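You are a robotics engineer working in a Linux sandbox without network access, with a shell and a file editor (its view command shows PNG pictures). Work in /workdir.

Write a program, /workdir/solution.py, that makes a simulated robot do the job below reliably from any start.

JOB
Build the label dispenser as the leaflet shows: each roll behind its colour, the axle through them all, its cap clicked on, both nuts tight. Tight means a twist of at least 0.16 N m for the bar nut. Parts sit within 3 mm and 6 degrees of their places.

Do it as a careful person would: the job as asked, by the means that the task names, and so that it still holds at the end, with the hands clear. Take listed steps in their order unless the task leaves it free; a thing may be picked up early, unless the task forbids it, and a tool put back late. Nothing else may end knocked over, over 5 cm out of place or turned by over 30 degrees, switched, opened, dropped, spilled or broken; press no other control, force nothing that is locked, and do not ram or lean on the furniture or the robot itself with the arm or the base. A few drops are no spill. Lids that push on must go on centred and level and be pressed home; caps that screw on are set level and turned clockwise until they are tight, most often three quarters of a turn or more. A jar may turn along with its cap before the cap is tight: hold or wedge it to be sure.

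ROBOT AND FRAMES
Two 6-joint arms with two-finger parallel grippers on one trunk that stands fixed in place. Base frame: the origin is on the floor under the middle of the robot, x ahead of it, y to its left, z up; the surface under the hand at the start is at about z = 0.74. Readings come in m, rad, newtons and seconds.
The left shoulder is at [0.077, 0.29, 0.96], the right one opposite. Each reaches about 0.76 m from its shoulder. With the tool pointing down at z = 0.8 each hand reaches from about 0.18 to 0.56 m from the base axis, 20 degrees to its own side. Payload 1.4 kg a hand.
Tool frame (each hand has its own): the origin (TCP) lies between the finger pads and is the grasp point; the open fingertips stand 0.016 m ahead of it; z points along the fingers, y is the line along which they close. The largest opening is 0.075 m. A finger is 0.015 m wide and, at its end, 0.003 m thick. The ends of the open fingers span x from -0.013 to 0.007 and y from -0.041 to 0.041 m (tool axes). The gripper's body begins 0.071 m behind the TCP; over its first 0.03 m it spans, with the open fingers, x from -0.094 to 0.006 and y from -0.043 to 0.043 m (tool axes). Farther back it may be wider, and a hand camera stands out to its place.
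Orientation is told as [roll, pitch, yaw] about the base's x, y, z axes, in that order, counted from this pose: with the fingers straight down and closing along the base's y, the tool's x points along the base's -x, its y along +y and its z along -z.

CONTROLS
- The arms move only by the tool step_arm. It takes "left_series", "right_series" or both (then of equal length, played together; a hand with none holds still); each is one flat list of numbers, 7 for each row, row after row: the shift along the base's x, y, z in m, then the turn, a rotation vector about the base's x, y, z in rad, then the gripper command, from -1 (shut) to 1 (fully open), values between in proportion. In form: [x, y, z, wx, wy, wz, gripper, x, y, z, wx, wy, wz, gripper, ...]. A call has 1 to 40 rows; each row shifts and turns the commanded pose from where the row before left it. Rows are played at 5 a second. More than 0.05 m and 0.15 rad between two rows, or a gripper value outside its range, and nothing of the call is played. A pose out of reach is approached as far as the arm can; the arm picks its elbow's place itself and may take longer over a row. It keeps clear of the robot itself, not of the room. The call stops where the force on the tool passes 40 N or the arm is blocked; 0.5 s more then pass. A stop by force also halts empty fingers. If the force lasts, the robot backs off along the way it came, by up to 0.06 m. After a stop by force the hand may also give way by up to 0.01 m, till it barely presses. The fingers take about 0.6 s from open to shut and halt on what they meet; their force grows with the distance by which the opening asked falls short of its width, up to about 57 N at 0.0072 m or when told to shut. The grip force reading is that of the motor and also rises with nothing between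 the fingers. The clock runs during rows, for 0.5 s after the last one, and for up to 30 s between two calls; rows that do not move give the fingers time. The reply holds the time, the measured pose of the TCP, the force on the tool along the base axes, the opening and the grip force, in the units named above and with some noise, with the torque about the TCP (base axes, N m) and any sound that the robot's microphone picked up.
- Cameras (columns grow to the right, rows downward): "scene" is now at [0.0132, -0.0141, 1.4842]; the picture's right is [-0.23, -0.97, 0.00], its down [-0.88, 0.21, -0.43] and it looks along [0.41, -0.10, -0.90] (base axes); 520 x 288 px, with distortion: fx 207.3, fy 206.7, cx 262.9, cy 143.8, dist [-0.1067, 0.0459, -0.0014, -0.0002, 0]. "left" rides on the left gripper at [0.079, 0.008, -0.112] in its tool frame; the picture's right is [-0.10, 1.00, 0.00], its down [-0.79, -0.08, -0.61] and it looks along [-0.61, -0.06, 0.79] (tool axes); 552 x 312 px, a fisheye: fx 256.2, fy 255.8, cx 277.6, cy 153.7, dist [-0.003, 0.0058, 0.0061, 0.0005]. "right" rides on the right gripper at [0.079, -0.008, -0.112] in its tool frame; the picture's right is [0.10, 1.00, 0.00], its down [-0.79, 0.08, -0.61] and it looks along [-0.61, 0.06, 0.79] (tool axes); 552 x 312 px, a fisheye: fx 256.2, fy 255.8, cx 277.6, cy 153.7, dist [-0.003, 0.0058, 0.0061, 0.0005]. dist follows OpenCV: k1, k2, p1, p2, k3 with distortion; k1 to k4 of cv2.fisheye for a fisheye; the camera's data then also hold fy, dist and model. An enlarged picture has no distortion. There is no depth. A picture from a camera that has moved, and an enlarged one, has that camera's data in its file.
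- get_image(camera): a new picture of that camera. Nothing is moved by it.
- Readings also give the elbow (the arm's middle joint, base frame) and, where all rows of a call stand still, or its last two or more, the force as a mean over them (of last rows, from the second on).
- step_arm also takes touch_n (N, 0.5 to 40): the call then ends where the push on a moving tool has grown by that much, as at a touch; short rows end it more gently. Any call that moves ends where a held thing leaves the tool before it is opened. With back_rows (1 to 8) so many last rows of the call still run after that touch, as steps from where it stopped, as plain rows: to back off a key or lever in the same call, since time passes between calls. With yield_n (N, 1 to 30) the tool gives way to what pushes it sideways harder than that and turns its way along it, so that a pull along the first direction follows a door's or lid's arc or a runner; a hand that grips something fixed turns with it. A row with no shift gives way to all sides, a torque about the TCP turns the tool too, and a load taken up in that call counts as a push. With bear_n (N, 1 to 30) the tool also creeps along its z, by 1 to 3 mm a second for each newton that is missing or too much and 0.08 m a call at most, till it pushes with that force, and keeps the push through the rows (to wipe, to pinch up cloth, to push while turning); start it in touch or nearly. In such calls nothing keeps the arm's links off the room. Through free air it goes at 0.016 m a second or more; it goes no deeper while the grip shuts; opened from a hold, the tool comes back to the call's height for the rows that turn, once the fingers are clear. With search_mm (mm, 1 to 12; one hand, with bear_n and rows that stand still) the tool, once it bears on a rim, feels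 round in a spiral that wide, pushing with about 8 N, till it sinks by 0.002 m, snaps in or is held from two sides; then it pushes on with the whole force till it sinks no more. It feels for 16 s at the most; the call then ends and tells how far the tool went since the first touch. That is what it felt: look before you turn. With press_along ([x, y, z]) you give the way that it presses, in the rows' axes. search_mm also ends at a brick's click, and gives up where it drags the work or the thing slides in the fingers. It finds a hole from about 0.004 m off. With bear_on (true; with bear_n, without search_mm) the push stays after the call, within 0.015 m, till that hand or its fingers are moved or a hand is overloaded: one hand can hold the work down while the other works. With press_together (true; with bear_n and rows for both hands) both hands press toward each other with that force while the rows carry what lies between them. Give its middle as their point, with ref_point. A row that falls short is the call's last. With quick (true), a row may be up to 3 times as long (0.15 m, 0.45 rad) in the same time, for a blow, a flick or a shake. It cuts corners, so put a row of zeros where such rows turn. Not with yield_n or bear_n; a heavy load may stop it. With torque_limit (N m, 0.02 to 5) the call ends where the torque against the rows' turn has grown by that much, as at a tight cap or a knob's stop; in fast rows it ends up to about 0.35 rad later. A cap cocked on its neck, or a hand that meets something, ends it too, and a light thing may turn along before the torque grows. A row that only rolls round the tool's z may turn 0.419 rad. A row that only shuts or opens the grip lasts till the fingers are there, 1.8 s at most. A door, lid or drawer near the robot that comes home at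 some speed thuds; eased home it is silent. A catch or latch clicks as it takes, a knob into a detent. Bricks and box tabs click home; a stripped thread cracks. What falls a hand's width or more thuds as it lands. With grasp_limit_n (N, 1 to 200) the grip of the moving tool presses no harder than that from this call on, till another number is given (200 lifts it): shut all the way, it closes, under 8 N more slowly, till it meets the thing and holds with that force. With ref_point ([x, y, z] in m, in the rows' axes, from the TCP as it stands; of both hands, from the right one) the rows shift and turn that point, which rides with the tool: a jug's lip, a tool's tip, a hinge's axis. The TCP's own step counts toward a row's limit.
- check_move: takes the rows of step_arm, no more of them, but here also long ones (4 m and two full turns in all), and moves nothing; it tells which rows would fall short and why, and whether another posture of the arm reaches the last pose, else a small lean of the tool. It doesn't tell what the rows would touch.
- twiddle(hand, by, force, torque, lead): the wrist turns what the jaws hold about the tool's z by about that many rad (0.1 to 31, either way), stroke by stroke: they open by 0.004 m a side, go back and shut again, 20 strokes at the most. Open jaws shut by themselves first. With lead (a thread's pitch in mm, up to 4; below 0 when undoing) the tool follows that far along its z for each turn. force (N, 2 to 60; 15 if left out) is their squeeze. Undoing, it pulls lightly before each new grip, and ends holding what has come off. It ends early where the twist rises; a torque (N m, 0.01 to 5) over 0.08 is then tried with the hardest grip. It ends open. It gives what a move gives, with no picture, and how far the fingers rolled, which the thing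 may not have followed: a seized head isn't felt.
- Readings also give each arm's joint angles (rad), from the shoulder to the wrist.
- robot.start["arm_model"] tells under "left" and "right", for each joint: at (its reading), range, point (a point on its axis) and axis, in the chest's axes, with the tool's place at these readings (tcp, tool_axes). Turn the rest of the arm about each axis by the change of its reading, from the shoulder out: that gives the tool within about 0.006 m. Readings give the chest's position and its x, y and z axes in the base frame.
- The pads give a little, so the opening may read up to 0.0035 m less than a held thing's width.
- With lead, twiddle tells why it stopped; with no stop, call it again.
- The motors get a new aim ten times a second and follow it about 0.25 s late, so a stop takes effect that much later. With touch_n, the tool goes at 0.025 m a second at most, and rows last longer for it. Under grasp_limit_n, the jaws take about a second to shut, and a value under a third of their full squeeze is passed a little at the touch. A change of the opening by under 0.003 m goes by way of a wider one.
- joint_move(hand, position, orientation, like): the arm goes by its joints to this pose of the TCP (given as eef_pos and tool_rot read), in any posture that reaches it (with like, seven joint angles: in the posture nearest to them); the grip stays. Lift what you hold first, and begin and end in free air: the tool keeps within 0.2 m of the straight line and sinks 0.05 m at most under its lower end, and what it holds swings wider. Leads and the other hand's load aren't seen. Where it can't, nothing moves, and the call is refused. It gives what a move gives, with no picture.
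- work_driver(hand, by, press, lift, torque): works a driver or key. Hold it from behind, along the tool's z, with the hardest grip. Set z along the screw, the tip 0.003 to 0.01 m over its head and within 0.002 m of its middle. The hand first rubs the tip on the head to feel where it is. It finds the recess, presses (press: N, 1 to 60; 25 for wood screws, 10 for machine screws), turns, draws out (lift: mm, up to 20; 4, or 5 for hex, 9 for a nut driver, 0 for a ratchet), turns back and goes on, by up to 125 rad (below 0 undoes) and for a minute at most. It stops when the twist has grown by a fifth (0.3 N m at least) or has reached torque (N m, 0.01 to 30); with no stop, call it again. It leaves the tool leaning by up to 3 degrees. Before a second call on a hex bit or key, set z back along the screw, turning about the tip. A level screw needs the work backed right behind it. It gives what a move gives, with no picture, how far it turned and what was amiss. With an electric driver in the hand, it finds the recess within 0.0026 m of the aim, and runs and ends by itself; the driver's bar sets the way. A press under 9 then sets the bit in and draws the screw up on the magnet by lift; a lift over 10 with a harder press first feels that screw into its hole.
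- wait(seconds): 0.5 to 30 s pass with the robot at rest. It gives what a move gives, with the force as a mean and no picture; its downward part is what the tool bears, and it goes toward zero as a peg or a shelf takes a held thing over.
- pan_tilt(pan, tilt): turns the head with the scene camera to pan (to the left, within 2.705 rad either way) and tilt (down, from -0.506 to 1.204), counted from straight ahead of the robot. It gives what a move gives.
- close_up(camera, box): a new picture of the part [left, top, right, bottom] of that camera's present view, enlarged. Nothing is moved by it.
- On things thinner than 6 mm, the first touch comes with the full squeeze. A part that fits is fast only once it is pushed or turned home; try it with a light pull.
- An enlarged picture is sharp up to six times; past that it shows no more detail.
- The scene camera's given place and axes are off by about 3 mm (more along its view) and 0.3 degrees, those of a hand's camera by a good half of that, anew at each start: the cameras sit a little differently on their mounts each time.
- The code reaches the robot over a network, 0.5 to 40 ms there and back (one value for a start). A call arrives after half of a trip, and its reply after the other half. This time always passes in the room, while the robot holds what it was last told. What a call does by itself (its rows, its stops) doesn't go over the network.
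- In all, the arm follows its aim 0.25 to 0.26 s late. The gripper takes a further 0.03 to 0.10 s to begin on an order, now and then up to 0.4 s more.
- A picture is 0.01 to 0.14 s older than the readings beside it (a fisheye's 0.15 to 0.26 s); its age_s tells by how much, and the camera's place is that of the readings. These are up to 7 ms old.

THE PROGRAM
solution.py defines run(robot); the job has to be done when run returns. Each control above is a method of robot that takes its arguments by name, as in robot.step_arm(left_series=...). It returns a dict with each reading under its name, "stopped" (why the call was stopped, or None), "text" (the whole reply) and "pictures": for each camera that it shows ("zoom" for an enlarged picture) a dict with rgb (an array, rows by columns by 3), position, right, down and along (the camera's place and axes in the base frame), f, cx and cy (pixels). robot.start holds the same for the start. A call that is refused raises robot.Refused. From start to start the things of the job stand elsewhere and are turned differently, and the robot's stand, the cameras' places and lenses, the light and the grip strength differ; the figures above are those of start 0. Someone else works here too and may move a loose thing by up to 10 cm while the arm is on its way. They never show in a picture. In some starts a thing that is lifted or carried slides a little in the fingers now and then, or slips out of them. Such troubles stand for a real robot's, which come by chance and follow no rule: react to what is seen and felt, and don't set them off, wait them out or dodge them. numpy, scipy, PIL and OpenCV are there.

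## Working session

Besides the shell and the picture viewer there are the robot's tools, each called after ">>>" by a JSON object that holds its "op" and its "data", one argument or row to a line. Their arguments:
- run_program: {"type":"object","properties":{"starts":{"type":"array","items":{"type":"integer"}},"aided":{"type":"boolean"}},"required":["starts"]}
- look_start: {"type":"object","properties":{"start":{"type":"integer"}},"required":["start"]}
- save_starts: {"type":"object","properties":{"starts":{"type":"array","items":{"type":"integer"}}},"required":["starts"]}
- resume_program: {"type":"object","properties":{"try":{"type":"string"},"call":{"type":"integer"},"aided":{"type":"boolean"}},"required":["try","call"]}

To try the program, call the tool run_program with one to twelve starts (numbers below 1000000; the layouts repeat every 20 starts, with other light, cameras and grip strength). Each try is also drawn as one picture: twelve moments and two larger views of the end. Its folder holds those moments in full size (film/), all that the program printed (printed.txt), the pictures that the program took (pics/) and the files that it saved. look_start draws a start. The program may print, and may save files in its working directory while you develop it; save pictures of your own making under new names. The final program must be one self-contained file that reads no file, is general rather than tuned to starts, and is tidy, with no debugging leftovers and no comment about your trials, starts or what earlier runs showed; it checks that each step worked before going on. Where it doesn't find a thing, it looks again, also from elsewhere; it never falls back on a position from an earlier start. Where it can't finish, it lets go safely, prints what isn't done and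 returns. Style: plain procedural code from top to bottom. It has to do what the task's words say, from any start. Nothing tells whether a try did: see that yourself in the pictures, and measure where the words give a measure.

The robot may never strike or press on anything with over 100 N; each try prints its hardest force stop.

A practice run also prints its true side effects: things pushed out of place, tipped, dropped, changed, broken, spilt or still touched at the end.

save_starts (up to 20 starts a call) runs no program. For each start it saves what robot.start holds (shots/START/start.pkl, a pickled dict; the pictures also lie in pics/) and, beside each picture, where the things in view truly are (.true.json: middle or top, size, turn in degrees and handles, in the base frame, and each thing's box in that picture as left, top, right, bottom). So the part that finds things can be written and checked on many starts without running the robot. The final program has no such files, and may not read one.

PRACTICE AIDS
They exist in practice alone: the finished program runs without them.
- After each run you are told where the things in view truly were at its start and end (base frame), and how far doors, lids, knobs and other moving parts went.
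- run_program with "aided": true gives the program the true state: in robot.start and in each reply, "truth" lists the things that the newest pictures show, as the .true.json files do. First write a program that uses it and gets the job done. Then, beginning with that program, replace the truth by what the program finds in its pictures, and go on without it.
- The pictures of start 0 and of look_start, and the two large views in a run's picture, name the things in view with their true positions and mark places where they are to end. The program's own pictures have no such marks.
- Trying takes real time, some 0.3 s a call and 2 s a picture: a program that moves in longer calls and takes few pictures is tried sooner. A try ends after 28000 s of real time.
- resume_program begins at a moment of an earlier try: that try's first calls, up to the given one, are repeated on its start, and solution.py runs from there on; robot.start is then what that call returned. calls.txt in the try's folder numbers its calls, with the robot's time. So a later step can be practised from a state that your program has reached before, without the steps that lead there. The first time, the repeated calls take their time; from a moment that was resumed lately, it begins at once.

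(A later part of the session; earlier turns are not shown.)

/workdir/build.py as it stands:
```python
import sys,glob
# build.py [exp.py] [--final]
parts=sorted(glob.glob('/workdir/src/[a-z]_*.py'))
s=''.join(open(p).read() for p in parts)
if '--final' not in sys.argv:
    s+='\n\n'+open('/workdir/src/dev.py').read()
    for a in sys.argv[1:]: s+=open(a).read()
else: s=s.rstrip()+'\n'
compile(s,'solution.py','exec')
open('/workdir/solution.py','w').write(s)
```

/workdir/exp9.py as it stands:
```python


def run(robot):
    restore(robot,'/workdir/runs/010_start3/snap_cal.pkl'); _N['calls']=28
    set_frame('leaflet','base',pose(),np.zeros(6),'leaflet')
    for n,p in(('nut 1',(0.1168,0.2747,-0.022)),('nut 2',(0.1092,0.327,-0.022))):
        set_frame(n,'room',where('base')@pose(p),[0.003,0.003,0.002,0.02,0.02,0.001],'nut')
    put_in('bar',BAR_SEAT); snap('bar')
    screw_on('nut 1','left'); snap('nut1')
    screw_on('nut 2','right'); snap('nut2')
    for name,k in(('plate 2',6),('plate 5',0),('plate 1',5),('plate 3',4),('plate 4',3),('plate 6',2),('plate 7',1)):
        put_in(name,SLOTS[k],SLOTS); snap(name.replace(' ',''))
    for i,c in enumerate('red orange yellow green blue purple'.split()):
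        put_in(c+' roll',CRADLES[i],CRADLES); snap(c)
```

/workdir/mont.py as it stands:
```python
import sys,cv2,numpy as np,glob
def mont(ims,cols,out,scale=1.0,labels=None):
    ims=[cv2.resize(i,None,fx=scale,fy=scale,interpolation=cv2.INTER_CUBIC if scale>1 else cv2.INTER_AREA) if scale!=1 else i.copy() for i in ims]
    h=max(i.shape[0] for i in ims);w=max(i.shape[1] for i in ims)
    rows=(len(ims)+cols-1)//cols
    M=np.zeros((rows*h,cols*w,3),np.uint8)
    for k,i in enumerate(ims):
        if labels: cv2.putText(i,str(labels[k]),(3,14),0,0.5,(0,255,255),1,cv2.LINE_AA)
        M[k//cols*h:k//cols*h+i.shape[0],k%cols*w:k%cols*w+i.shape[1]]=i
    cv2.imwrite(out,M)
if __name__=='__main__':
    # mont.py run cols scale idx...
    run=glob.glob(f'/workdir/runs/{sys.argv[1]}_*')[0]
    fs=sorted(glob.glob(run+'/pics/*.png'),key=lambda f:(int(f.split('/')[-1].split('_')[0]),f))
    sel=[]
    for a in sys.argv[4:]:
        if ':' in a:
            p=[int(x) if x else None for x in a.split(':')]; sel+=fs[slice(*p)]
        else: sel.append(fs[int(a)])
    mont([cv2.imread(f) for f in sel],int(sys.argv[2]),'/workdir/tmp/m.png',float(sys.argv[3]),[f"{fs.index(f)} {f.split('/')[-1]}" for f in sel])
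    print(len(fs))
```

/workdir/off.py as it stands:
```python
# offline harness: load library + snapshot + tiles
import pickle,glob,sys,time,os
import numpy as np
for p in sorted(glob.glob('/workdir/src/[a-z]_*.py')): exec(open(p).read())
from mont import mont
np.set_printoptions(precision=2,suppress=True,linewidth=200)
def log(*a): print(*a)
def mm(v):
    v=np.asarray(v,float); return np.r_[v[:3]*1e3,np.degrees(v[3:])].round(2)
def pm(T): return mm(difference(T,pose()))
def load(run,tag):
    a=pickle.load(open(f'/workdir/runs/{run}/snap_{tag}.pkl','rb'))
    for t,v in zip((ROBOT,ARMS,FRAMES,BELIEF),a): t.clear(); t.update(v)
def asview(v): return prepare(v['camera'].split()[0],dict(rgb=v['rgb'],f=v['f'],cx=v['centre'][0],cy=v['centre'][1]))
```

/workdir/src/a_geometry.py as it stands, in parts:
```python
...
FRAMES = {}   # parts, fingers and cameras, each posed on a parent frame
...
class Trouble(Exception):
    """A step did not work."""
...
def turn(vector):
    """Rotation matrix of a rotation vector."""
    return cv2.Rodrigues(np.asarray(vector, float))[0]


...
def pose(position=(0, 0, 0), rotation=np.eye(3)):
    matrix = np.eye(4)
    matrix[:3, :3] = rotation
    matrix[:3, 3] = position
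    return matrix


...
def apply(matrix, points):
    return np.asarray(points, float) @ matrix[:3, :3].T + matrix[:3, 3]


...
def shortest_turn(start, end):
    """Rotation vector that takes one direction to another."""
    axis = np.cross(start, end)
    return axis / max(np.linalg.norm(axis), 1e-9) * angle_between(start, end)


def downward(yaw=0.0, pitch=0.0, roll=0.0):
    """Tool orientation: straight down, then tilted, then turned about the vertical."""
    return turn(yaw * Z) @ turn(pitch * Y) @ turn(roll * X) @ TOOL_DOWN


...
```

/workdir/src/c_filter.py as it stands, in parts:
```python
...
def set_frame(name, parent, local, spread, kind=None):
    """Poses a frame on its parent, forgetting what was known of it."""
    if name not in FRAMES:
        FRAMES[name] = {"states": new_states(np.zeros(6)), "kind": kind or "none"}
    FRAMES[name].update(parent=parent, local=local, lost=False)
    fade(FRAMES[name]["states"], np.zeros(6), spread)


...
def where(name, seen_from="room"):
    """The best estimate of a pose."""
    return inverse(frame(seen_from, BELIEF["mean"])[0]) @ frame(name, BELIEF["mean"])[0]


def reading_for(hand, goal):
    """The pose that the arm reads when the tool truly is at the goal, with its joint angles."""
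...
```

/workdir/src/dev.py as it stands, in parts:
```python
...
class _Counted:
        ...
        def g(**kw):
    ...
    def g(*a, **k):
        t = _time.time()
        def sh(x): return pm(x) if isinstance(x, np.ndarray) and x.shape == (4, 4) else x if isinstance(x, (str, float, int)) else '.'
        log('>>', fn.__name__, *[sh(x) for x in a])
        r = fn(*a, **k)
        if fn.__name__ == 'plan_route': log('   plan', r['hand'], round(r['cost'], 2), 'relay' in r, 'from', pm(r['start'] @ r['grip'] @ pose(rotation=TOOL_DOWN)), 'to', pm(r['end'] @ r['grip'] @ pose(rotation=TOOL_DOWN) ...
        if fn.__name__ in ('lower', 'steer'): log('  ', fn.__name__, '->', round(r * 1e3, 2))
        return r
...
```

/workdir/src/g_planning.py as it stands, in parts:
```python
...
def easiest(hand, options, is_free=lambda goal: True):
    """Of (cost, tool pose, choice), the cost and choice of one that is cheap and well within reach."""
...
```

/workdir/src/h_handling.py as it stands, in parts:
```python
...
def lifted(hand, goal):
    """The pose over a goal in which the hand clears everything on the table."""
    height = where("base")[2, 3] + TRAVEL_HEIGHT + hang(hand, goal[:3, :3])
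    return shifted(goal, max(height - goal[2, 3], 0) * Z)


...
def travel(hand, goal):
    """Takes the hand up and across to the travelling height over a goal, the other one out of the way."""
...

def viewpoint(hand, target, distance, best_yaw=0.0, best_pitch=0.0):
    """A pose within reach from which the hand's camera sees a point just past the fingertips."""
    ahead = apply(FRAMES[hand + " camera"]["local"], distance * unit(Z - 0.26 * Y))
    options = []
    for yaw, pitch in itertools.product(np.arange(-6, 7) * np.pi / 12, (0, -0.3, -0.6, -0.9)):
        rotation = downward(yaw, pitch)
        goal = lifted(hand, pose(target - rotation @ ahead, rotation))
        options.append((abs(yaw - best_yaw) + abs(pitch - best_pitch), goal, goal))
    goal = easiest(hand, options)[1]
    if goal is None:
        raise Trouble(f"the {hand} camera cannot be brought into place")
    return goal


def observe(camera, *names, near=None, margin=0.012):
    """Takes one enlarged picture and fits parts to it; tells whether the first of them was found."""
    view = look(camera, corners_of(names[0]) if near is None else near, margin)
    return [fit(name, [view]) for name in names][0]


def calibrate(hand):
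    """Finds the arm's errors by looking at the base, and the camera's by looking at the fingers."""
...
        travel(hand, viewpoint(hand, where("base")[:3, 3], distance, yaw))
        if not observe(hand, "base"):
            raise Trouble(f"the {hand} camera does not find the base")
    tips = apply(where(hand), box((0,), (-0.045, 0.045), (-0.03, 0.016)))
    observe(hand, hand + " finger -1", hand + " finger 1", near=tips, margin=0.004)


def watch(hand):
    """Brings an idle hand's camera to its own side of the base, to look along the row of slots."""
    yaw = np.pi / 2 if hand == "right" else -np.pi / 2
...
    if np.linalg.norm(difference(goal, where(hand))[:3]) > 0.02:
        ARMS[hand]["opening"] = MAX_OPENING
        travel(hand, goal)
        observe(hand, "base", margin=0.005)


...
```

```bash
cd /workdir; python3 - <<'EOF'
p='/workdir/src/h_handling.py'; s=open(p).read()
a=s.index('def viewpoint'); b=s.index('def observe')
s=s[:a]+'''def viewpoint(hand, target, distance, heading, slope):
    """A pose within reach from which the hand's camera sees a point, about in the direction given."""
    mount, options = FRAMES[hand + " camera"]["local"], []
    for swing, steeper in itertools.product(np.arange(-5, 6) * 0.3, (0, -0.25, 0.25)):
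        direction = turn((heading + swing) * Z) @ turn((slope + steeper) * Y) @ X
        for yaw, aside in itertools.product(np.arange(-4, 5) * 0.4, (0, -0.5, 0.5)):
            sight = downward(yaw) @ mount[:3, :3] @ (aside, -0.28, 1)
            lean = shortest_turn(sight, direction)
            rotation = turn(lean) @ downward(yaw)
            goal = pose(target - distance * direction - rotation @ mount[:3, 3], rotation)
            options.append((abs(swing) + abs(steeper) + 0.5 * abs(aside) + 0.7 * lean @ lean, goal, goal))
    goal = easiest(hand, options)[1]
    if goal is None:
        raise Trouble(f"the {hand} camera cannot be brought into place")
    return lifted(hand, goal)


'''+s[b:]
s=s.replace('''    for yaw, distance in ((0, 0.29), (1.2, 0.23), (-1.2, 0.23)):
        travel(hand, viewpoint(hand, where("base")[:3, 3], distance, yaw))''','''    for heading, distance in ((0, 0.29), (1.2, 0.24), (-1.2, 0.24)):
        travel(hand, viewpoint(hand, where("base")[:3, 3], distance, heading, 1.1))''')
s=s.replace('''    yaw = np.pi / 2 if hand == "right" else -np.pi / 2
    goal = viewpoint(hand, apply(where("base"), 0.04 * Z), 0.45, yaw, -0.9)''','''    goal = viewpoint(hand, apply(where("base"), 0.04 * Z), 0.43, 1.5 if hand == "right" else -1.5, 0.45)''')
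open(p,'w').write(s)
EOF
cat > t8.py <<'EOF'
exec(open('off.py').read())
load('010_start3','cal')
for e in FRAMES.values(): e['lost']=False
for W in [(0.332,-0.15),(0.332,0),(0.382,-0.15),(0.432,-0.1),(0.432,0),(0.432,0.05)]:
    set_frame('base','room',pose((*W,0.771)),np.zeros(6))
    for h,yaw in(('left',-1.5),('right',1.5)):
      for a in ((0.43,yaw,0.45),(0.29,0,1.1),(0.24,1.2,1.1),(0.24,-1.2,1.1)):
        t=time.time(); g=viewpoint(h,apply(where('base'),0.04*Z),*a)
        print(W,h,a,'tcp',(g[:3,3]-where('base')[:3,3]).round(3),'cam',((g@FRAMES[h+' camera']['local'])[:3,3]-where('base')[:3,3]).round(2),'z',g[:3,2].round(2),round(reading_for(h,g)[2],2),round(time.time()-t,1))
EOF
python3 t8.py
```

```text
(0.332, -0.15) left (0.43, -1.5, 0.45) tcp [-0.02  0.25  0.2 ] cam [-0.03  0.39  0.23] z [ 0.11 -0.67 -0.74] 0.83 0.1
(0.332, -0.15) left (0.29, 0, 1.1) tcp [-0.02 -0.03  0.22] cam [-0.13  0.    0.3 ] z [ 0.33 -0.55 -0.77] 0.51 0.6
(0.332, -0.15) left (0.24, 1.2, 1.1) tcp [ 0.   -0.04  0.17] cam [-0.1  -0.03  0.25] z [ 0.33 -0.43 -0.84] 0.52 3.0
(0.332, -0.15) left (0.24, -1.2, 1.1) tcp [0.01 0.06 0.13] cam [-0.04  0.1   0.25] z [-0.16 -0.6  -0.79] 0.65 0.2
(0.332, -0.15) right (0.43, 1.5, 0.45) tcp [-0.04 -0.27  0.2 ] cam [-0.14 -0.36  0.23] z [ 0.54  0.4  -0.74] 0.54 1.3
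(0.332, -0.15) right (0.29, 0, 1.1) tcp [-0.08 -0.02  0.17] cam [-0.19  0.    0.26] z [ 0.38  0.22 -0.9 ] 0.69 0.2
(0.332, -0.15) right (0.24, 1.2, 1.1) tcp [-0.03 -0.04  0.14] cam [-0.06 -0.15  0.22] z [ 0.27  0.27 -0.92] 0.78 0.2
(0.332, -0.15) right (0.24, -1.2, 1.1) tcp [0.05 0.05 0.16] cam [-0.04  0.1   0.25] z [ 0.34  0.12 -0.93] 0.56 0.2
(0.332, 0) left (0.43, -1.5, 0.45) tcp [0.04 0.27 0.2 ] cam [-0.03  0.39  0.23] z [ 0.43 -0.55 -0.71] 0.79 0.3
(0.332, 0) left (0.29, 0, 1.1) tcp [-0.08  0.02  0.17] cam [-0.19  0.    0.26] z [ 0.38 -0.22 -0.9 ] 0.51 0.3
(0.332, 0) left (0.24, 1.2, 1.1) tcp [ 0.04 -0.05  0.16] cam [-0.04 -0.1   0.25] z [ 0.34 -0.12 -0.93] 0.26 1.0
(0.332, 0) left (0.24, -1.2, 1.1) tcp [-0.03  0.04  0.14] cam [-0.06  0.15  0.22] z [ 0.28 -0.27 -0.92] 0.88 0.2
(0.332, 0) right (0.43, 1.5, 0.45) tcp [ 0.04 -0.27  0.2 ] cam [-0.03 -0.39  0.23] z [ 0.43  0.56 -0.71] 0.88 0.2
(0.332, 0) right (0.29, 0, 1.1) tcp [-0.08 -0.02  0.17] cam [-0.19  0.    0.26] z [ 0.38  0.22 -0.9 ] 0.53 0.3
(0.332, 0) right (0.24, 1.2, 1.1) tcp [-0.03 -0.04  0.14] cam [-0.06 -0.15  0.22] z [ 0.27  0.27 -0.92] 0.9 0.2
(0.332, 0) right (0.24, -1.2, 1.1) tcp [0.05 0.05 0.16] cam [-0.04  0.1   0.25] z [ 0.34  0.12 -0.93] 0.27 0.7
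(0.382, -0.15) left (0.43, -1.5, 0.45) tcp [-0.02  0.25  0.2 ] cam [-0.03  0.39  0.23] z [ 0.11 -0.67 -0.74] 0.79 0.1
(0.382, -0.15) left (0.29, 0, 1.1) tcp [-0.08  0.05  0.17] cam [-0.18  0.06  0.26] z [ 0.33 -0.4  -0.85] 0.54 0.7
(0.382, -0.15) left (0.24, 1.2, 1.1) tcp [-0.05  0.02  0.14] cam [-0.16  0.    0.22] z [ 0.38 -0.22 -0.9 ] 0.46 2.9
(0.382, -0.15) left (0.24, -1.2, 1.1) tcp [-0.01  0.06  0.14] cam [-0.07  0.09  0.25] z [-0.05 -0.55 -0.84] 0.68 0.6
(0.382, -0.15) right (0.43, 1.5, 0.45) tcp [-0.05 -0.26  0.21] cam [-0.14 -0.36  0.23] z [ 0.67  0.42 -0.61] 0.7 0.7
(0.382, -0.15) right (0.29, 0, 1.1) tcp [-0.07 -0.03  0.18] cam [-0.13  0.    0.3 ] z [ 0.37  0.37 -0.85] 0.41 0.2
(0.382, -0.15) right (0.24, 1.2, 1.1) tcp [-0.03 -0.04  0.14] cam [-0.06 -0.15  0.22] z [ 0.27  0.27 -0.92] 0.91 0.2
(0.382, -0.15) right (0.24, -1.2, 1.1) tcp [0.05 0.05 0.16] cam [-0.04  0.1   0.25] z [ 0.34  0.12 -0.93] 0.62 0.2
(0.432, -0.1) left (0.43, -1.5, 0.45) tcp [-0.09  0.23  0.2 ] cam [-0.14  0.36  0.23] z [ 0.27 -0.62 -0.74] 0.9 0.2
(0.432, -0.1) left (0.29, 0, 1.1) tcp [-0.02 -0.03  0.22] cam [-0.13  0.    0.3 ] z [ 0.33 -0.55 -0.77] 0.7 0.8
(0.432, -0.1) left (0.24, 1.2, 1.1) tcp [ 0.02 -0.04  0.17] cam [-0.09 -0.06  0.25] z [ 0.49 -0.3  -0.82] 0.35 2.6
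(0.432, -0.1) left (0.24, -1.2, 1.1) tcp [-0.    0.07  0.13] cam [-0.04  0.1   0.25] z [-0.05 -0.69 -0.72] 0.42 0.4
(0.432, -0.1) right (0.43, 1.5, 0.45) tcp [-0.04 -0.27  0.2 ] cam [-0.14 -0.36  0.23] z [ 0.54  0.4  -0.74] 0.84 0.5
(0.432, -0.1) right (0.29, 0, 1.1) tcp [-0.06 -0.03  0.19] cam [-0.13  0.    0.3 ] z [ 0.25  0.32 -0.91] 0.66 0.2
(0.432, -0.1) right (0.24, 1.2, 1.1) tcp [-0.03 -0.04  0.14] cam [-0.06 -0.15  0.22] z [ 0.27  0.27 -0.92] 0.88 0.2
(0.432, -0.1) right (0.24, -1.2, 1.1) tcp [0.03 0.05 0.17] cam [-0.07  0.09  0.25] z [ 0.43  0.2  -0.88] 0.62 0.5
(0.432, 0) left (0.43, -1.5, 0.45) tcp [-0.1   0.23  0.19] cam [-0.14  0.36  0.23] z [ 0.38 -0.58 -0.72] 0.77 0.2
(0.432, 0) left (0.29, 0, 1.1) tcp [-0.06  0.03  0.19] cam [-0.13  0.    0.3 ] z [ 0.24 -0.32 -0.92] 0.42 0.2
(0.432, 0) left (0.24, 1.2, 1.1) tcp [ 0.03 -0.05  0.16] cam [-0.07 -0.09  0.25] z [ 0.43 -0.2  -0.88] 0.44 0.9
(0.432, 0) left (0.24, -1.2, 1.1) tcp [-0.03  0.04  0.14] cam [-0.06  0.15  0.22] z [ 0.28 -0.27 -0.92] 0.81 0.2
(0.432, 0) right (0.43, 1.5, 0.45) tcp [-0.1  -0.23  0.2 ] cam [-0.14 -0.36  0.23] z [ 0.38  0.59 -0.72] 0.77 0.2
(0.432, 0) right (0.29, 0, 1.1) tcp [-0.06 -0.03  0.19] cam [-0.13  0.    0.3 ] z [ 0.25  0.32 -0.91] 0.42 0.1
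(0.432, 0) right (0.24, 1.2, 1.1) tcp [-0.03 -0.04  0.14] cam [-0.06 -0.15  0.22] z [ 0.27  0.27 -0.92] 0.81 0.2
(0.432, 0) right (0.24, -1.2, 1.1) tcp [0.05 0.02 0.17] cam [-0.03  0.04  0.27] z [ 0.32  0.36 -0.87] 0.4 1.2
(0.432, 0.05) left (0.43, -1.5, 0.45) tcp [-0.17  0.19  0.2 ] cam [-0.24  0.3   0.23] z [ 0.51 -0.46 -0.73] 0.61 0.3
(0.432, 0.05) left (0.29, 0, 1.1) tcp [-0.06  0.03  0.19] cam [-0.13  0.    0.3 ] z [ 0.24 -0.32 -0.92] 0.54 0.2
(0.432, 0.05) left (0.24, 1.2, 1.1) tcp [ 0.03 -0.05  0.16] cam [-0.07 -0.09  0.25] z [ 0.43 -0.2  -0.88] 0.53 0.7
(0.432, 0.05) left (0.24, -1.2, 1.1) tcp [-0.03  0.04  0.14] cam [-0.06  0.15  0.22] z [ 0.28 -0.27 -0.92] 0.85 0.3
(0.432, 0.05) right (0.43, 1.5, 0.45) tcp [-0.09 -0.23  0.2 ] cam [-0.14 -0.36  0.23] z [ 0.27  0.62 -0.74] 0.86 0.1
(0.432, 0.05) right (0.29, 0, 1.1) tcp [-0.08 -0.02  0.17] cam [-0.19  0.    0.26] z [ 0.38  0.22 -0.9 ] 0.65 0.2
(0.432, 0.05) right (0.24, 1.2, 1.1) tcp [-0.   -0.07  0.12] cam [-0.04 -0.1   0.25] z [-0.05  0.69 -0.72] 0.54 0.3
(0.432, 0.05) right (0.24, -1.2, 1.1) tcp [0.02 0.04 0.17] cam [-0.09  0.06  0.25] z [ 0.49  0.3  -0.82] 0.43 1.7
```

```bash
cd /workdir; python3 build.py exp9.py
```

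```text
(no output)
```

>>> {"op": "resume_program", "data": {
  "try": "010_start3",
  "call": 28,
  "aided": true
}}

```text
start 3: the program crashed; ended at 832 s after 733 calls; force stops 0; side effects: none; picture: runs/018_start3/film.png
truly, at the start (base frame, m): end plate middle [0.307, 0.332, 0.787], turned -90.0 degrees; divider middle [0.307, 0.406, 0.787], turned -90.0 degrees; divider middle [0.307, 0.184, 0.787], turned -90.0 degrees; divider middle [0.307, 0.295, 0.787], turned -90.0 degrees; divider middle [0.307, 0.369, 0.787], turned -90.0 degrees; divider middle [0.307, 0.258, 0.787], turned -90.0 degrees; end plate middle [0.307, 0.221, 0.787], turned -90.0 degrees; red label roll middle [0.282, -0.375, 0.779], turned -51.0 degrees; orange label roll middle [0.397, -0.215, 0.779], turned -51.0 degrees; yellow label roll middle [0.282, -0.295, 0.779], turned -51.0 degrees; green label roll middle [0.282, -0.215, 0.779], turned -51.0 degrees; blue label roll middle [0.397, -0.375, 0.779], turned -51.0 degrees; purple label roll middle [0.397, -0.295, 0.779], turned -51.0 degrees; axle middle [0.417, -0.004, 0.768], turned -19.0 degrees; guide bar middle [0.469, 0.0, 0.765], turned -90.0 degrees; axle cap middle [0.432, 0.16, 0.759], turned 33.0 degrees
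truly, at the end (base frame, m): end plate middle [0.332, 0.102, 0.793], turned -90.0 degrees; divider middle [0.332, 0.068, 0.793], turned -90.0 degrees; divider middle [0.332, -0.068, 0.793], turned -90.0 degrees; divider middle [0.332, 0.0, 0.793], turned -90.0 degrees; divider middle [0.332, 0.034, 0.793], turned -90.0 degrees; divider middle [0.332, -0.034, 0.793], turned -90.0 degrees; end plate middle [0.331, -0.102, 0.793], turned -90.0 degrees; red label roll middle [0.332, 0.085, 0.801], turned 0.0 degrees; orange label roll middle [0.397, -0.215, 0.779], turned 0.0 degrees; yellow label roll middle [0.282, -0.295, 0.779], turned 0.0 degrees; green label roll middle [0.282, -0.215, 0.779], turned 0.0 degrees; blue label roll middle [0.397, -0.375, 0.779], turned 0.0 degrees; purple label roll middle [0.397, -0.295, 0.779], turned 0.0 degrees; axle middle [0.417, -0.004, 0.768], turned -22.0 degrees; guide bar middle [0.28, 0.001, 0.779], turned -90.0 degrees; axle cap middle [0.432, 0.16, 0.759], turned 33.0 degrees
Traceback (most recent call last):
  File "solution.py", line 1437, in run
    put_in(c+' roll',CRADLES[i],CRADLES); snap(c)
    ~~~~~~^^^^^^^^^^^^^^^^^^^^^^^^^^^^^^
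  File "solution.py", line 1410, in g
    r = fn(*a, **k)
  File "solution.py", line 1271, in put_in
    hand, end = fetch(name, seat, relays)
                ~~~~~^^^^^^^^^^^^^^^^^^^^
  File "solution.py", line 1252, in fetch
    plan = plan_route(name, seat, free(relays), grips or GRIPS[kind], hands, onward)
  File "solution.py", line 1410, in g
    r = fn(*a, **k)
  File "solution.py", line 1034, in plan_route
    raise Trouble(f"no hand can take the {name} to its place")
<run_path>.Trouble: no hand can take the orange roll to its place
```

```bash
cd /workdir; grep -E "^>>|STROKE|sits|plan |->|SNAP|FAIL" runs/018_start3/log.txt | grep -vE ">> (steer|lower|plan_route|watch|leave)" | cut -c1-200 | head -150
```

```text
>> put_in bar [-52.    0.    7.6   0.    0.    0. ]
   plan right 0.53 False from [469.49  -7.51 778.64   9.   -17.99  89.84] to [281.83  -6.83 792.31  13.46 -13.51  89.06] 1.5
>> pick bar .
   steer -> 1.74
   steer -> 0.8
>> place right [-51.73   0.36   6.32  -0.    -0.     0.  ] 0.020999999999999998
   steer -> 0.43
   lower -> 5.97
   sits bar True [ 0.56 -0.26  1.26 -0.06 -0.81  0.13]
SNAP bar call 69
>> screw_on nut 1 left
   plan left 0.05 False from [451.64 271.86 771.3    0.     0.    14.79] to [285.02 122.59 816.09   0.     0.    14.24] 0.1
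>> pick nut 1 .
   steer -> 0.61
   steer -> 0.45
>> place left [-52.   128.    20.1    0.     0.    60.16] 0.003
   steer -> 0.37
   fit46 base ['l'] FAIL 0.413 121 0.933 moved [ 0. -0.  0. -0. -0. -0.]
   lower -> 5.95
STROKE False 0.01 0.006112238351576427 [ 0.04 -0.03  6.11  0.22  0.29  0.  ]
   steer -> 0.96
STROKE False 0.08 0.005475662598747599 [ 0.01 -0.02  5.48 -0.04  0.02 -0.  ]
   steer -> 0.86
STROKE False 0.04 0.004935122186195129 [-0.    0.02  4.94 -0.    0.18  0.  ]
   steer -> 0.45
STROKE False 0.03 0.0041761081650329435 [-0.    0.03  4.18  0.02  0.04 -0.  ]
   steer -> 0.61
STROKE False 0.0 0.0035351413827812705 [ 0.02  0.    3.54  0.01  0.05 -0.  ]
   steer -> 0.73
STROKE False 0.05 0.0029367186866228745 [ 0.04  0.07  2.94 -0.09  0.29  0.  ]
   steer -> 0.65
STROKE False 0.05 0.0022935819896026666 [ 0.04 -0.01  2.29 -0.09  0.33 -0.  ]
   steer -> 0.94
STROKE False 0.07 0.0016295760930266634 [-0.03  0.    1.63 -0.29 -0.24 -0.  ]
   steer -> 0.6
STROKE False 0.05 0.0008665653103896998 [-0.02  0.03  0.87 -0.23 -0.33 -0.  ]
   steer -> 0.49
STROKE True -0.12 0.0004825408221235672 [ 0.05 -0.09  0.48 -0.15  0.29 -0.  ]
SNAP nut1 call 193
>> screw_on nut 2 right
   plan left 0.18 True from [440.37 324.2  770.82  -0.03 -14.32  -0.21] to [280.01  -4.28 804.96  -0.1  -14.32  -0.81] 0.6
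>> pick nut 2 .
   steer -> 0.9
   steer -> 0.96
>> place left [-51.95  -0.14  13.34  -0.     0.    -0.01] 0.003
   steer -> 0.31
   lower -> 5.56
   plan right 0.26 False from [283.35  -4.36 806.18  -0.22  -0.1  -45.88] to [ 282.09 -132.19  811.81   -0.      0.    -45.83] 0.1
>> pick nut 2 .
   steer -> 0.76
   steer -> 0.88
>> place right [ -52.   -128.     20.1     0.      0.    134.65] 0.003
   steer -> 0.58
   lower -> 5.94
STROKE False 0.06 0.00609651622738433 [-0.02 -0.06  6.1   0.07  0.14 -0.  ]
   steer -> 0.49
STROKE False 0.05 0.005466200340276728 [ 0.03 -0.04  5.47  0.2   0.13 -0.  ]
   steer -> 0.46
STROKE False 0.02 0.004855864804310828 [-0.01 -0.04  4.86  0.08  0.12 -0.  ]
   steer -> 0.64
STROKE False 0.03 0.0043326141422176945 [ 0.03 -0.04  4.33 -0.1  -0.04 -0.  ]
   steer -> 0.95
STROKE False 0.05 0.003739269308787929 [ 0.02 -0.01  3.74 -0.07  0.01 -0.  ]
   steer -> 0.79
STROKE False 0.02 0.0030155310324053164 [-0.02 -0.    3.02 -0.01  0.03  0.  ]
   steer -> 0.68
STROKE False 0.03 0.002382855578713594 [ 0.05 -0.03  2.38  0.05  0.06  0.  ]
   steer -> 0.96
STROKE False 0.02 0.0017813594180143277 [ 0.02 -0.02  1.78 -0.06  0.07  0.  ]
   steer -> 0.22
STROKE False 0.09 0.0011566977197011163 [ 0.01 -0.01  1.16  0.12  0.08  0.  ]
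   steer -> 0.94
STROKE True -0.14 0.0006243038581818516 [-0.06 -0.1   0.62  0.05  0.01 -0.  ]
SNAP nut2 call 346
>> put_in plate 2 [   0. -102.   30.    0.    0.    0.] .
   plan left 0.68 False from [314.09 215.38 810.11  -0.22 -22.92  -1.1 ] to [ 332.82 -108.04  816.11   -0.22  -22.92   -1.1 ] 0.4
>> pick plate 2 .
   steer -> 0.64
   steer -> 0.6
>> place left [   0.02 -102.03   29.97   -0.     -0.     -0.  ] 0.014
   steer -> 0.5
   lower -> 6.76
   sits plate 2 True [-0.37  2.28  1.38 -2.09  0.19  0.92]
SNAP plate2 call 399
>> put_in plate 5 [  0. 102.  30.   0.   0.   0.] .
   plan left 0.12 False from [316.25 326.42 810.14  -0.11 -11.46  -1.14] to [336.65  95.96 816.14  -0.11 -11.46  -1.14] 0.4
>> pick plate 5 .
   steer -> 0.74
   steer -> 0.49
>> place left [  0.05 101.95  29.98  -0.    -0.    -0.  ] 0.014
   fit233 base ['l'] FAIL 0.273 150 2.05 moved [ 0. -0.  0. -0. -0.  0.]
   steer -> 1.19
   lower -> 7.08
   sits plate 5 True [-0.26  2.11 -0.23 -1.61 -0.04  0.61]
SNAP plate5 call 453
>> put_in plate 1 [  0. -68.  30.   0.   0.   0.] .
   plan left 0.4 False from [313.22 178.52 810.12  -0.23 -22.91  -1.12] to [333.22 -73.92 816.12  -0.23 -22.91  -1.12] 0.3
>> pick plate 1 .
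   steer -> 0.61
   steer -> 0.95
>> place left [  0.02 -68.03  29.99   0.    -0.    -0.  ] 0.014
   steer -> 1.2
   lower -> 5.78
   sits plate 1 True [ 0.59  0.37  1.8  -0.16 -0.14  0.06]
SNAP plate1 call 502
>> put_in plate 3 [  0. -34.  30.   0.   0.   0.] .
   plan left 0.3 False from [314.66 252.59 810.01  -0.11 -11.46  -1.13] to [333.87 -39.85 816.01  -0.11 -11.46  -1.13] 0.3
>> pick plate 3 .
   steer -> 0.72
   steer -> 0.91
>> place left [  0.02 -34.02  30.01  -0.    -0.    -0.  ] 0.014
   steer -> 1.09
   lower -> 5.53
   sits plate 3 True [ 0.15  0.25  2.48 -0.1  -0.03 -0.1 ]
SNAP plate3 call 555
>> put_in plate 4 [ 0.  0. 30.  0.  0.  0.] .
   plan left 0.12 False from [315.25 289.63 810.    -0.11 -11.46  -1.11] to [334.51  -5.8  816.    -0.11 -11.46  -1.11] 0.3
>> pick plate 4 .
   steer -> 0.38
   steer -> 0.39
>> place left [ 0.04 -0.04 29.98 -0.   -0.   -0.  ] 0.014
   steer -> 0.75
   lower -> 6.76
   sits plate 4 True [ 0.57  0.07  2.97 -0.3  -0.13 -0.07]
SNAP plate4 call 608
>> put_in plate 6 [ 0. 34. 30.  0.  0.  0.] .
   plan left 0.12 False from [316.59 363.68 810.03  -0.11 -11.46  -1.1 ] to [335.12  28.26 816.03  -0.11 -11.46  -1.1 ] 0.3
>> pick plate 6 .
   steer -> 1.45
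   steer -> 0.41
>> place left [ 0.06 33.95 30.01 -0.   -0.   -0.01] 0.014
   steer -> 0.52
   lower -> 7.83
   sits plate 6 True [-0.55 -0.38  3.01 -0.18  0.01 -0.06]
SNAP plate6 call 654
>> put_in plate 7 [ 0. 68. 30.  0.  0.  0.] .
   plan left 0.12 False from [317.16 400.74 809.98  -0.11 -11.46  -1.09] to [335.69  62.33 815.99  -0.11 -11.46  -1.09] 0.3
>> pick plate 7 .
   steer -> 1.6
   steer -> 0.66
>> place left [ 0.07 67.96 29.99 -0.   -0.   -0.01] 0.014
   steer -> 0.97
   lower -> 6.86
   sits plate 7 True [-0.31  0.2   2.86 -0.34 -0.08  0.11]
SNAP plate7 call 703
>> put_in red roll [ 0. 85. 30.  0.  0.  0.] .
   plan right 1.2 False from [ 278.78 -385.76  784.17   18.41    4.85   87.06] to [334.15  73.28 806.16  -5.22 -18.41  89.31] 0.9
>> pick red roll .
   steer -> 1.08
   steer -> 0.93
```

View /workdir/runs/018_start3/film.png

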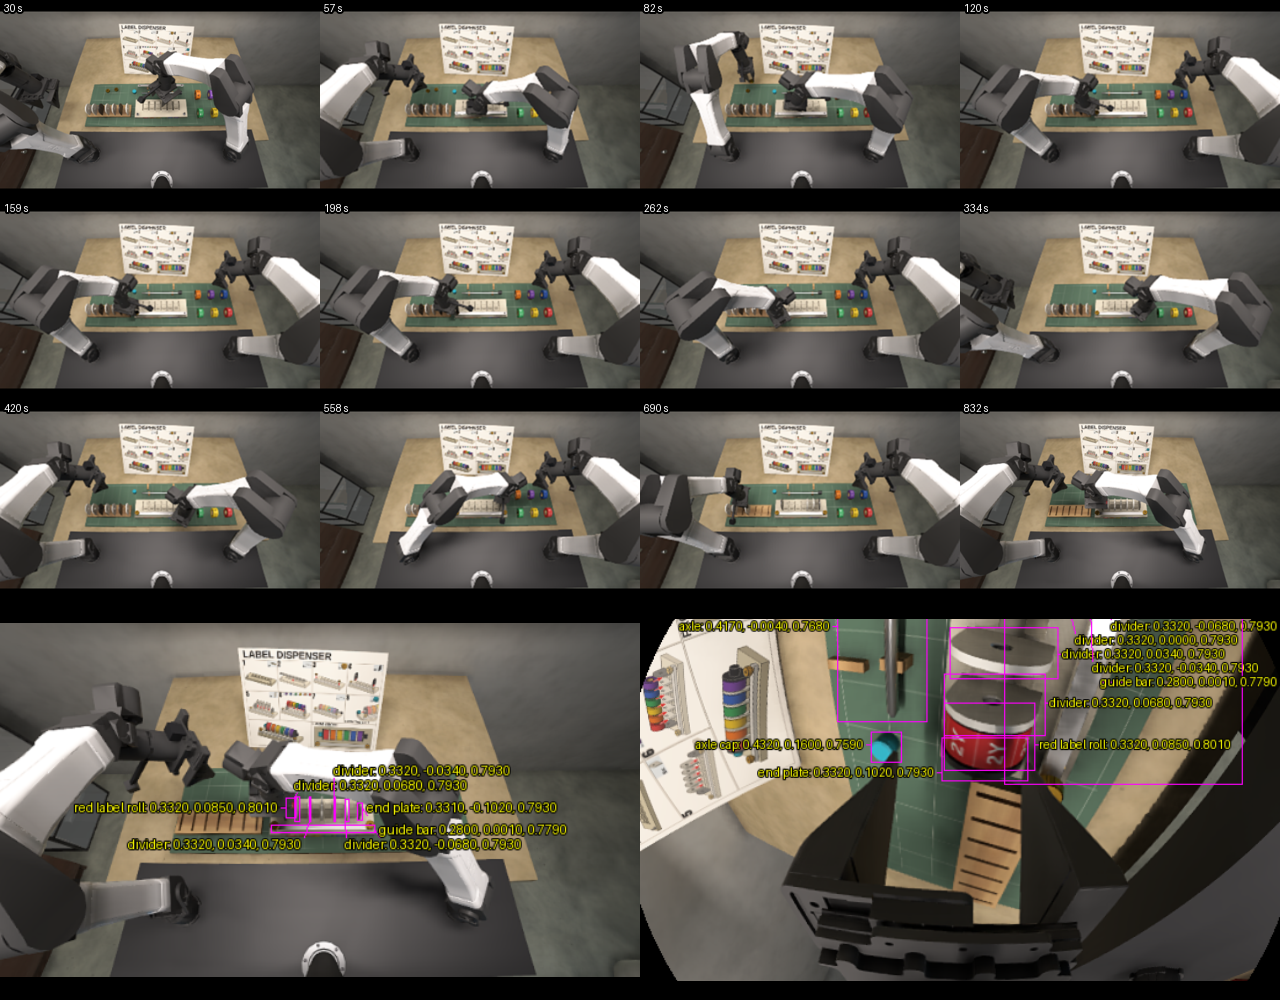

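```bash
cd /workdir; L=runs/018_start3/log.txt; awk '/>> put_in plate 4/,/SNAP plate4/' $L | cut -c1-190 | tail -75; grep -B7 -A3 "STROKE True" $L | cut -c1-420 | grep -v "   fit"; python3 - <<'EOF'
import os,glob
fs=sorted(glob.glob('/workdir/runs/018_start3/snap_*.pkl'),key=os.path.getmtime)
print([(os.path.basename(f),round(os.path.getmtime(f)-os.path.getmtime(fs[0]))) for f in fs])
EOF
du -sh runs/018_start3; df -h . | tail -1
```

```text
>> steer left . . 0.002
   fit314 plate 4 ['l'] ok 0.839 161 0.832 moved [ 0.3 -0.6  0.2 -0.  -0.3 -0.1]
   steer -> 0.38
#561 t=686.9 step_arm left n=5 d=[  0.09  -0.22 -35.52   0.26  -0.45   0.13]  p [0.3062, 0.2931, 0.81] F [0.3, 0.5, 1.4] M [0.0, 0.01, 0.0] gap 0.0212 
>> steer left . . 0.001 2
   fit315 plate 4 ['l'] ok 0.829 152 0.537 moved [-0.  -0.1  0.1 -0.  -0.2  0.1]
#563 t=688.0 step_arm left n=2 d=[-0.3   1.86 -0.77  0.26 -0.21  0.65]  p [0.3056, 0.294, 0.8083] F [2.2, -0.7, -0.3] M [-0.05, 0.03, 0.03] gap 0.0212 
   fit316 plate 4 ['l'] ok 0.767 150 1.73 moved [ 0.2  0.9  0.2  0.1 -0.2  0.1]
#565 t=689.1 step_arm left n=2 d=[ 0.57  1.66  1.26  0.06 -0.1   0.29]  p [0.3061, 0.2958, 0.8088] F [1.8, -0.7, -1.9] M [-0.03, -0.02, -0.01] gap 0.0212 
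   fit317 plate 4 ['l'] ok 0.801 151 1.15 moved [ 0.2  0.6  0.1 -0.  -0.1  0.2]
   steer -> 0.39
#567 t=690.4 step_arm left n=2 d=[0. 0. 0. 0. 0. 0.] {'grasp_limit_n': 200} p [0.3072, 0.296, 0.8094] F [-0.9, 0.2, -1.2] M [-0.02, -0.03, -0.03] gap 0.0043 
#568 t=692.5 step_arm left n=8 d=[ 0.    0.   94.89  0.    0.    0.  ]  p [0.3069, 0.2957, 0.9039] F [0.2, 0.2, -2.1] M [0.04, -0.03, 0.01] gap 0.0043 
>> place left [ 0.04 -0.04 29.98 -0.   -0.   -0.  ] 0.014
#569 t=695.6 step_arm left n=13 d=[  28.79 -292.8     2.67    0.56   -0.23   -0.38]  p [0.3344, 0.0032, 0.9072] F [-3.9, 4.0, -1.4] M [-0.03, -0.01, -0.04] gap 0.0043 
>> watch right
   fit318 base ['l'] ok 1 169 0.632 moved [ 0.1  1.3 -0.3  0.1  0.1  0. ]
   fit319 plate 4 ['l', 'r'] ok 0.77 217 1.51 moved [ 1.  -0.1  1.1 -0.2  1.3 -0.1]
      at [-0.22 -1.   91.67 -0.93  1.5  -0.2 ]
#572 t=697.8 step_arm left n=5 d=[ -0.05   0.29 -69.5    0.87  -1.55   0.14]  p [0.3345, 0.0036, 0.8389] F [0.9, 1.0, 1.7] M [0.01, 0.01, -0.04] gap 0.0043 
>> steer left . . 0.0006
   fit320 base ['l'] ok 0.991 108 1.07 moved [-1.3 -0.9 -0.6 -0.   0.1 -0.2]
   fit321 plate 4 ['l', 'r'] ok 0.891 175 0.995 moved [-0.  -0.  -0.   0.  -0.1 -0. ]
      at [ 1.02  0.96 23.24  0.59 -0.12  0.42]
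#575 t=699.4 step_arm left n=3 d=[-1.   -0.79 -6.24 -0.58  0.13 -0.42]  p [0.335, 0.0027, 0.8326] F [-2.8, 2.7, 0.4] M [0.03, 0.02, 0.01] gap 0.0043 
   fit322 base ['l'] ok 1 98 0.973 moved [ 0.3 -0.2 -0.4 -0.   0.  -0.1]
   fit323 plate 4 ['l', 'r'] ok 0.887 160 0.927 moved [-0.  -0.  -0.   0.  -0.1 -0. ]
      at [ 1.19  0.23 16.66  0.27 -0.3   0.2 ]
#578 t=700.6 step_arm left n=2 d=[-1.11 -0.13  0.34 -0.26  0.3  -0.2 ]  p [0.3338, 0.0032, 0.8318] F [2.2, -2.8, -0.8] M [0.08, 0.0, 0.02] gap 0.0043 
   fit324 base ['l'] ok 1 96 1.33 moved [-0.1 -0.5  0.6 -0.1 -0.  -0. ]
   fit325 plate 4 ['l', 'r'] ok 0.919 160 1.16 moved [ 0.1  0.  -0.1  0.  -0.  -0. ]
      at [ 0.24  0.84 15.68  0.39 -0.25  0.14]
#581 t=701.8 step_arm left n=2 d=[-0.19 -0.73  1.33 -0.39  0.25 -0.14]  p [0.3333, 0.0027, 0.8318] F [2.4, -2.3, -1.2] M [0.03, 0.01, 0.0] gap 0.0043 
   fit326 base ['l'] ok 1 105 1.07 moved [-0.2  0.7 -0.3  0.   0.1  0.1]
   fit327 plate 4 ['l', 'r'] ok 0.848 171 1.93 moved [-0.3  0.  -0.1  0.  -0.   0. ]
      at [-0.86 -0.44 15.76 -0.02 -0.04 -0.18]
#584 t=703.1 step_arm left n=2 d=[0.88 0.42 1.24 0.02 0.04 0.18]  p [0.3343, 0.0031, 0.8329] F [2.2, -2.0, -1.5] M [-0.02, -0.06, -0.02] gap 0.0043 
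   fit328 base ['l'] ok 0.991 110 2.18 moved [ 1.   0.3  0.8 -0.1 -0.1  0.1]
   fit329 plate 4 ['l', 'r'] ok 0.896 163 1.64 moved [ 0.2 -0.   0.1  0.  -0.2  0. ]
      at [-0.56 -0.42 16.53 -0.07 -0.24 -0.18]
   steer -> 0.75
>> lower left [ 0.04 -0.04 29.98 -0.   -0.   -0.  ] 0.014
#587 t=704.6 step_arm left n=3 d=[ 0.63  0.39 -4.    0.07  0.24  0.18]  p [0.335, 0.0033, 0.8315] F [-3.4, 2.6, 1.1] M [0.04, -0.03, -0.03] gap 0.0043 
   fit330 base ['l'] ok 1 109 1.29 moved [ 0.2  0.4 -0.6  0.   0.1  0.1]
   fit331 plate 4 ['l', 'r'] ok 0.907 161 0.745 moved [-0.1  0.  -0.   0.  -0.   0. ]
      at [-0.01 -0.73 15.81 -0.03 -0.12 -0.13]
#590 t=706.0 step_arm left n=3 d=[ 0.06  0.72 -4.    0.04  0.12  0.13]  p [0.3357, 0.0036, 0.8281] F [-1.5, -1.2, 1.6] M [0.01, -0.01, 0.04] gap 0.0043 
   fit332 base ['l'] ok 1 108 0.342 moved [-0.   0.1  0.  -0.   0.   0. ]
   fit333 plate 4 ['l', 'r'] ok 0.865 126 0.398 moved [-0.  -0.   0.1  0.   0.  -0. ]
      at [ 0.38 -0.3  12.67  0.01 -0.05 -0.05]
#593 t=707.5 step_arm left n=3 d=[ 0.  0. -4.  0.  0.  0.]  p [0.3355, 0.0032, 0.824] F [-0.3, 0.3, 1.6] M [0.04, 0.01, -0.01] gap 0.0043 
   fit334 base ['l'] ok 1 110 0.854 moved [-0.2 -0.2 -0.3 -0.   0.  -0. ]
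   fit335 plate 4 ['l', 'r'] ok 0.864 118 0.429 moved [-0.   0.   0.1 -0.   0.1  0. ]
      at [ 0.46 -0.42  8.46  0.07  0.05 -0.04]
#596 t=708.9 step_arm left n=3 d=[ 0.  0. -4.  0.  0.  0.]  p [0.3352, 0.0032, 0.8199] F [-2.8, 1.6, 0.9] M [0.05, 0.01, 0.05] gap 0.0043 
   fit336 base ['l'] ok 0.973 110 1.45 moved [ 0.  -0.2 -0.8 -0.   0.  -0. ]
   fit337 plate 4 ['l', 'r'] ok 0.826 109 2.65 moved [-0.2  0.  -0.4  0.   0.2  0. ]
      at [ 0.32 -0.34  4.43  0.16  0.29 -0.  ]
#599 t=710.4 step_arm left n=3 d=[ 0.  0. -4.  0.  0.  0.]  p [0.3356, 0.0037, 0.8176] F [-2.2, 2.0, 5.4] M [0.02, -0.18, 0.05] gap 0.0043 
   fit338 base ['l'] ok 0.937 111 0.465 moved [ 0.1  0.  -0.1  0.   0.   0. ]
   fit339 plate 4 ['l', 'r'] ok 0.914 105 2.05 moved [ 0.2 -0.   0.4 -0.  -0.2  0. ]
      at [ 0.78 -0.06  2.42  0.11  0.16 -0.02]
#602 t=711.9 step_arm left n=3 d=[ 0.  0. -4.  0.  0.  0.]  p [0.3355, 0.0044, 0.817] F [1.4, -2.1, 14.6] M [0.06, -0.06, 0.02] gap 0.0043 
   fit340 base ['l'] ok 0.899 109 1.31 moved [-0.1  0.9 -0.6  0.1  0.1  0.1]
   fit341 plate 4 ['l', 'r'] ok 0.885 104 0.613 moved [-0.   0.   0.1  0.  -0.   0. ]
      at [ 0.79 -0.02  2.31 -0.03  0.01 -0.08]
   lower -> 6.76
#605 t=713.1 step_arm left n=2 d=[0.   0.   4.76 0.   0.   0.  ]  p [0.3359, 0.0041, 0.8179] F [-0.3, -0.6, 5.9] M [0.02, -0.16, 0.05] gap 0.0043 
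>> leave left
#606 t=714.6 step_arm left n=2 d=[0. 0. 0. 0. 0. 0.]  p [0.3356, 0.0037, 0.8182] F [0.6, -0.6, 0.7] M [0.04, -0.01, 0.05] gap 0.0166 
#607 t=716.0 step_arm left n=4 d=[ 0.   0.  43.2  0.   0.   0. ]  p [0.3354, 0.0046, 0.857] F [0.5, -0.9, -2.8] M [-0.01, -0.05, 0.03] gap 0.0166 
   fit342 base ['l'] ok 0.975 161 1.19 moved [ 0.6 -0.   1.2 -0.1 -0.1  0.1]
   fit343 plate 4 ['l'] ok 0.743 113 0.892 moved [-0.5  0.6 -0.5 -0.2  0.   0.1]
   sits plate 4 True [ 0.57  0.07  2.97 -0.3  -0.13 -0.07]
SNAP plate4 call 608
   steer -> 0.49
#189 t=272.2 step_arm left n=2 d=[0. 0. 0. 0. 0. 0.] {'grasp_limit_n': 42} p [0.2819, 0.1309, 0.8038] F [-0.3, 0.6, 0.4] M [-0.05, -0.18, 0.04] gap 0.023 
#190 t=278.9 step_arm left n=31 d=[   0.06    3.25    0.18   -4.67    5.35 -223.33] {'torque_limit': 0.22, 'grasp_limit_n': 42} p [0.2814, 0.1335, 0.8059] F [-1.2, 3.3, 0.4] M [0.0, 0.09, -0.12] gap 0.023 stopped in row 28 (left hand): the torque grew by the amount asked; the commanded pose is now the measured one
#191 t=280.4 step_arm left n=2 d=[0. 0. 0. 0. 0. 0.]  p [0.2815, 0.1336, 0.8059] F [-2.2, 1.0, -1.0] M [0.01, 0.02, -0.05] gap 0.036 
STROKE True -0.12 0.0004825408221235672 [ 0.05 -0.09  0.48 -0.15  0.29 -0.  ]
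#193 t=282.1 step_arm left n=5 d=[ 0.    0.   54.56  0.    0.    0.  ]  p [0.2827, 0.1332, 0.8603] F [-0.3, 0.6, -1.8] M [-0.03, -0.01, -0.01] gap 0.036 
SNAP nut1 call 193
>> screw_on nut 2 right
--
   steer -> 0.94
#342 t=514.6 step_arm right n=2 d=[0. 0. 0. 0. 0. 0.] {'grasp_limit_n': 42} p [0.2766, -0.1273, 0.8079] F [2.0, 3.8, 0.0] M [-0.17, 0.12, 0.03] gap 0.0227 
#343 t=521.6 step_arm right n=31 d=[   6.55    2.64    1.02   -0.88    4.09 -223.42] {'torque_limit': 0.22, 'grasp_limit_n': 42} p [0.2812, -0.124, 0.8076] F [-3.8, -1.3, 0.1] M [0.11, -0.19, -0.14] gap 0.0227 stopped in row 27 (right hand): the torque grew by the amount asked; the commanded pose is now the measured one
#344 t=522.7 step_arm right n=2 d=[0. 0. 0. 0. 0. 0.]  p [0.2812, -0.1238, 0.8076] F [-3.4, -0.9, 0.9] M [0.02, 0.0, -0.03] gap 0.0356 
STROKE True -0.14 0.0006243038581818516 [-0.06 -0.1   0.62  0.05  0.01 -0.  ]
#346 t=524.4 step_arm right n=5 d=[ 0.    0.   54.74  0.    0.    0.  ]  p [0.2809, -0.1234, 0.8623] F [0.3, 0.0, -2.2] M [0.04, -0.04, -0.05] gap 0.0356 
SNAP nut2 call 346
>> put_in plate 2 [   0. -102.   30.    0.    0.    0.] .
[('snap_bar.pkl', 0), ('snap_nut1.pkl', 247), ('snap_nut2.pkl', 517), ('snap_plate2.pkl', 577), ('snap_plate5.pkl', 636), ('snap_plate1.pkl', 690), ('snap_plate3.pkl', 744), ('snap_plate4.pkl', 799), ('snap_plate6.pkl', 847), ('snap_plate7.pkl', 904), ('snap_red.pkl', 969)]
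203M	runs/018_start3
/dev/vda        252G  2.3G   79G   3% /
```

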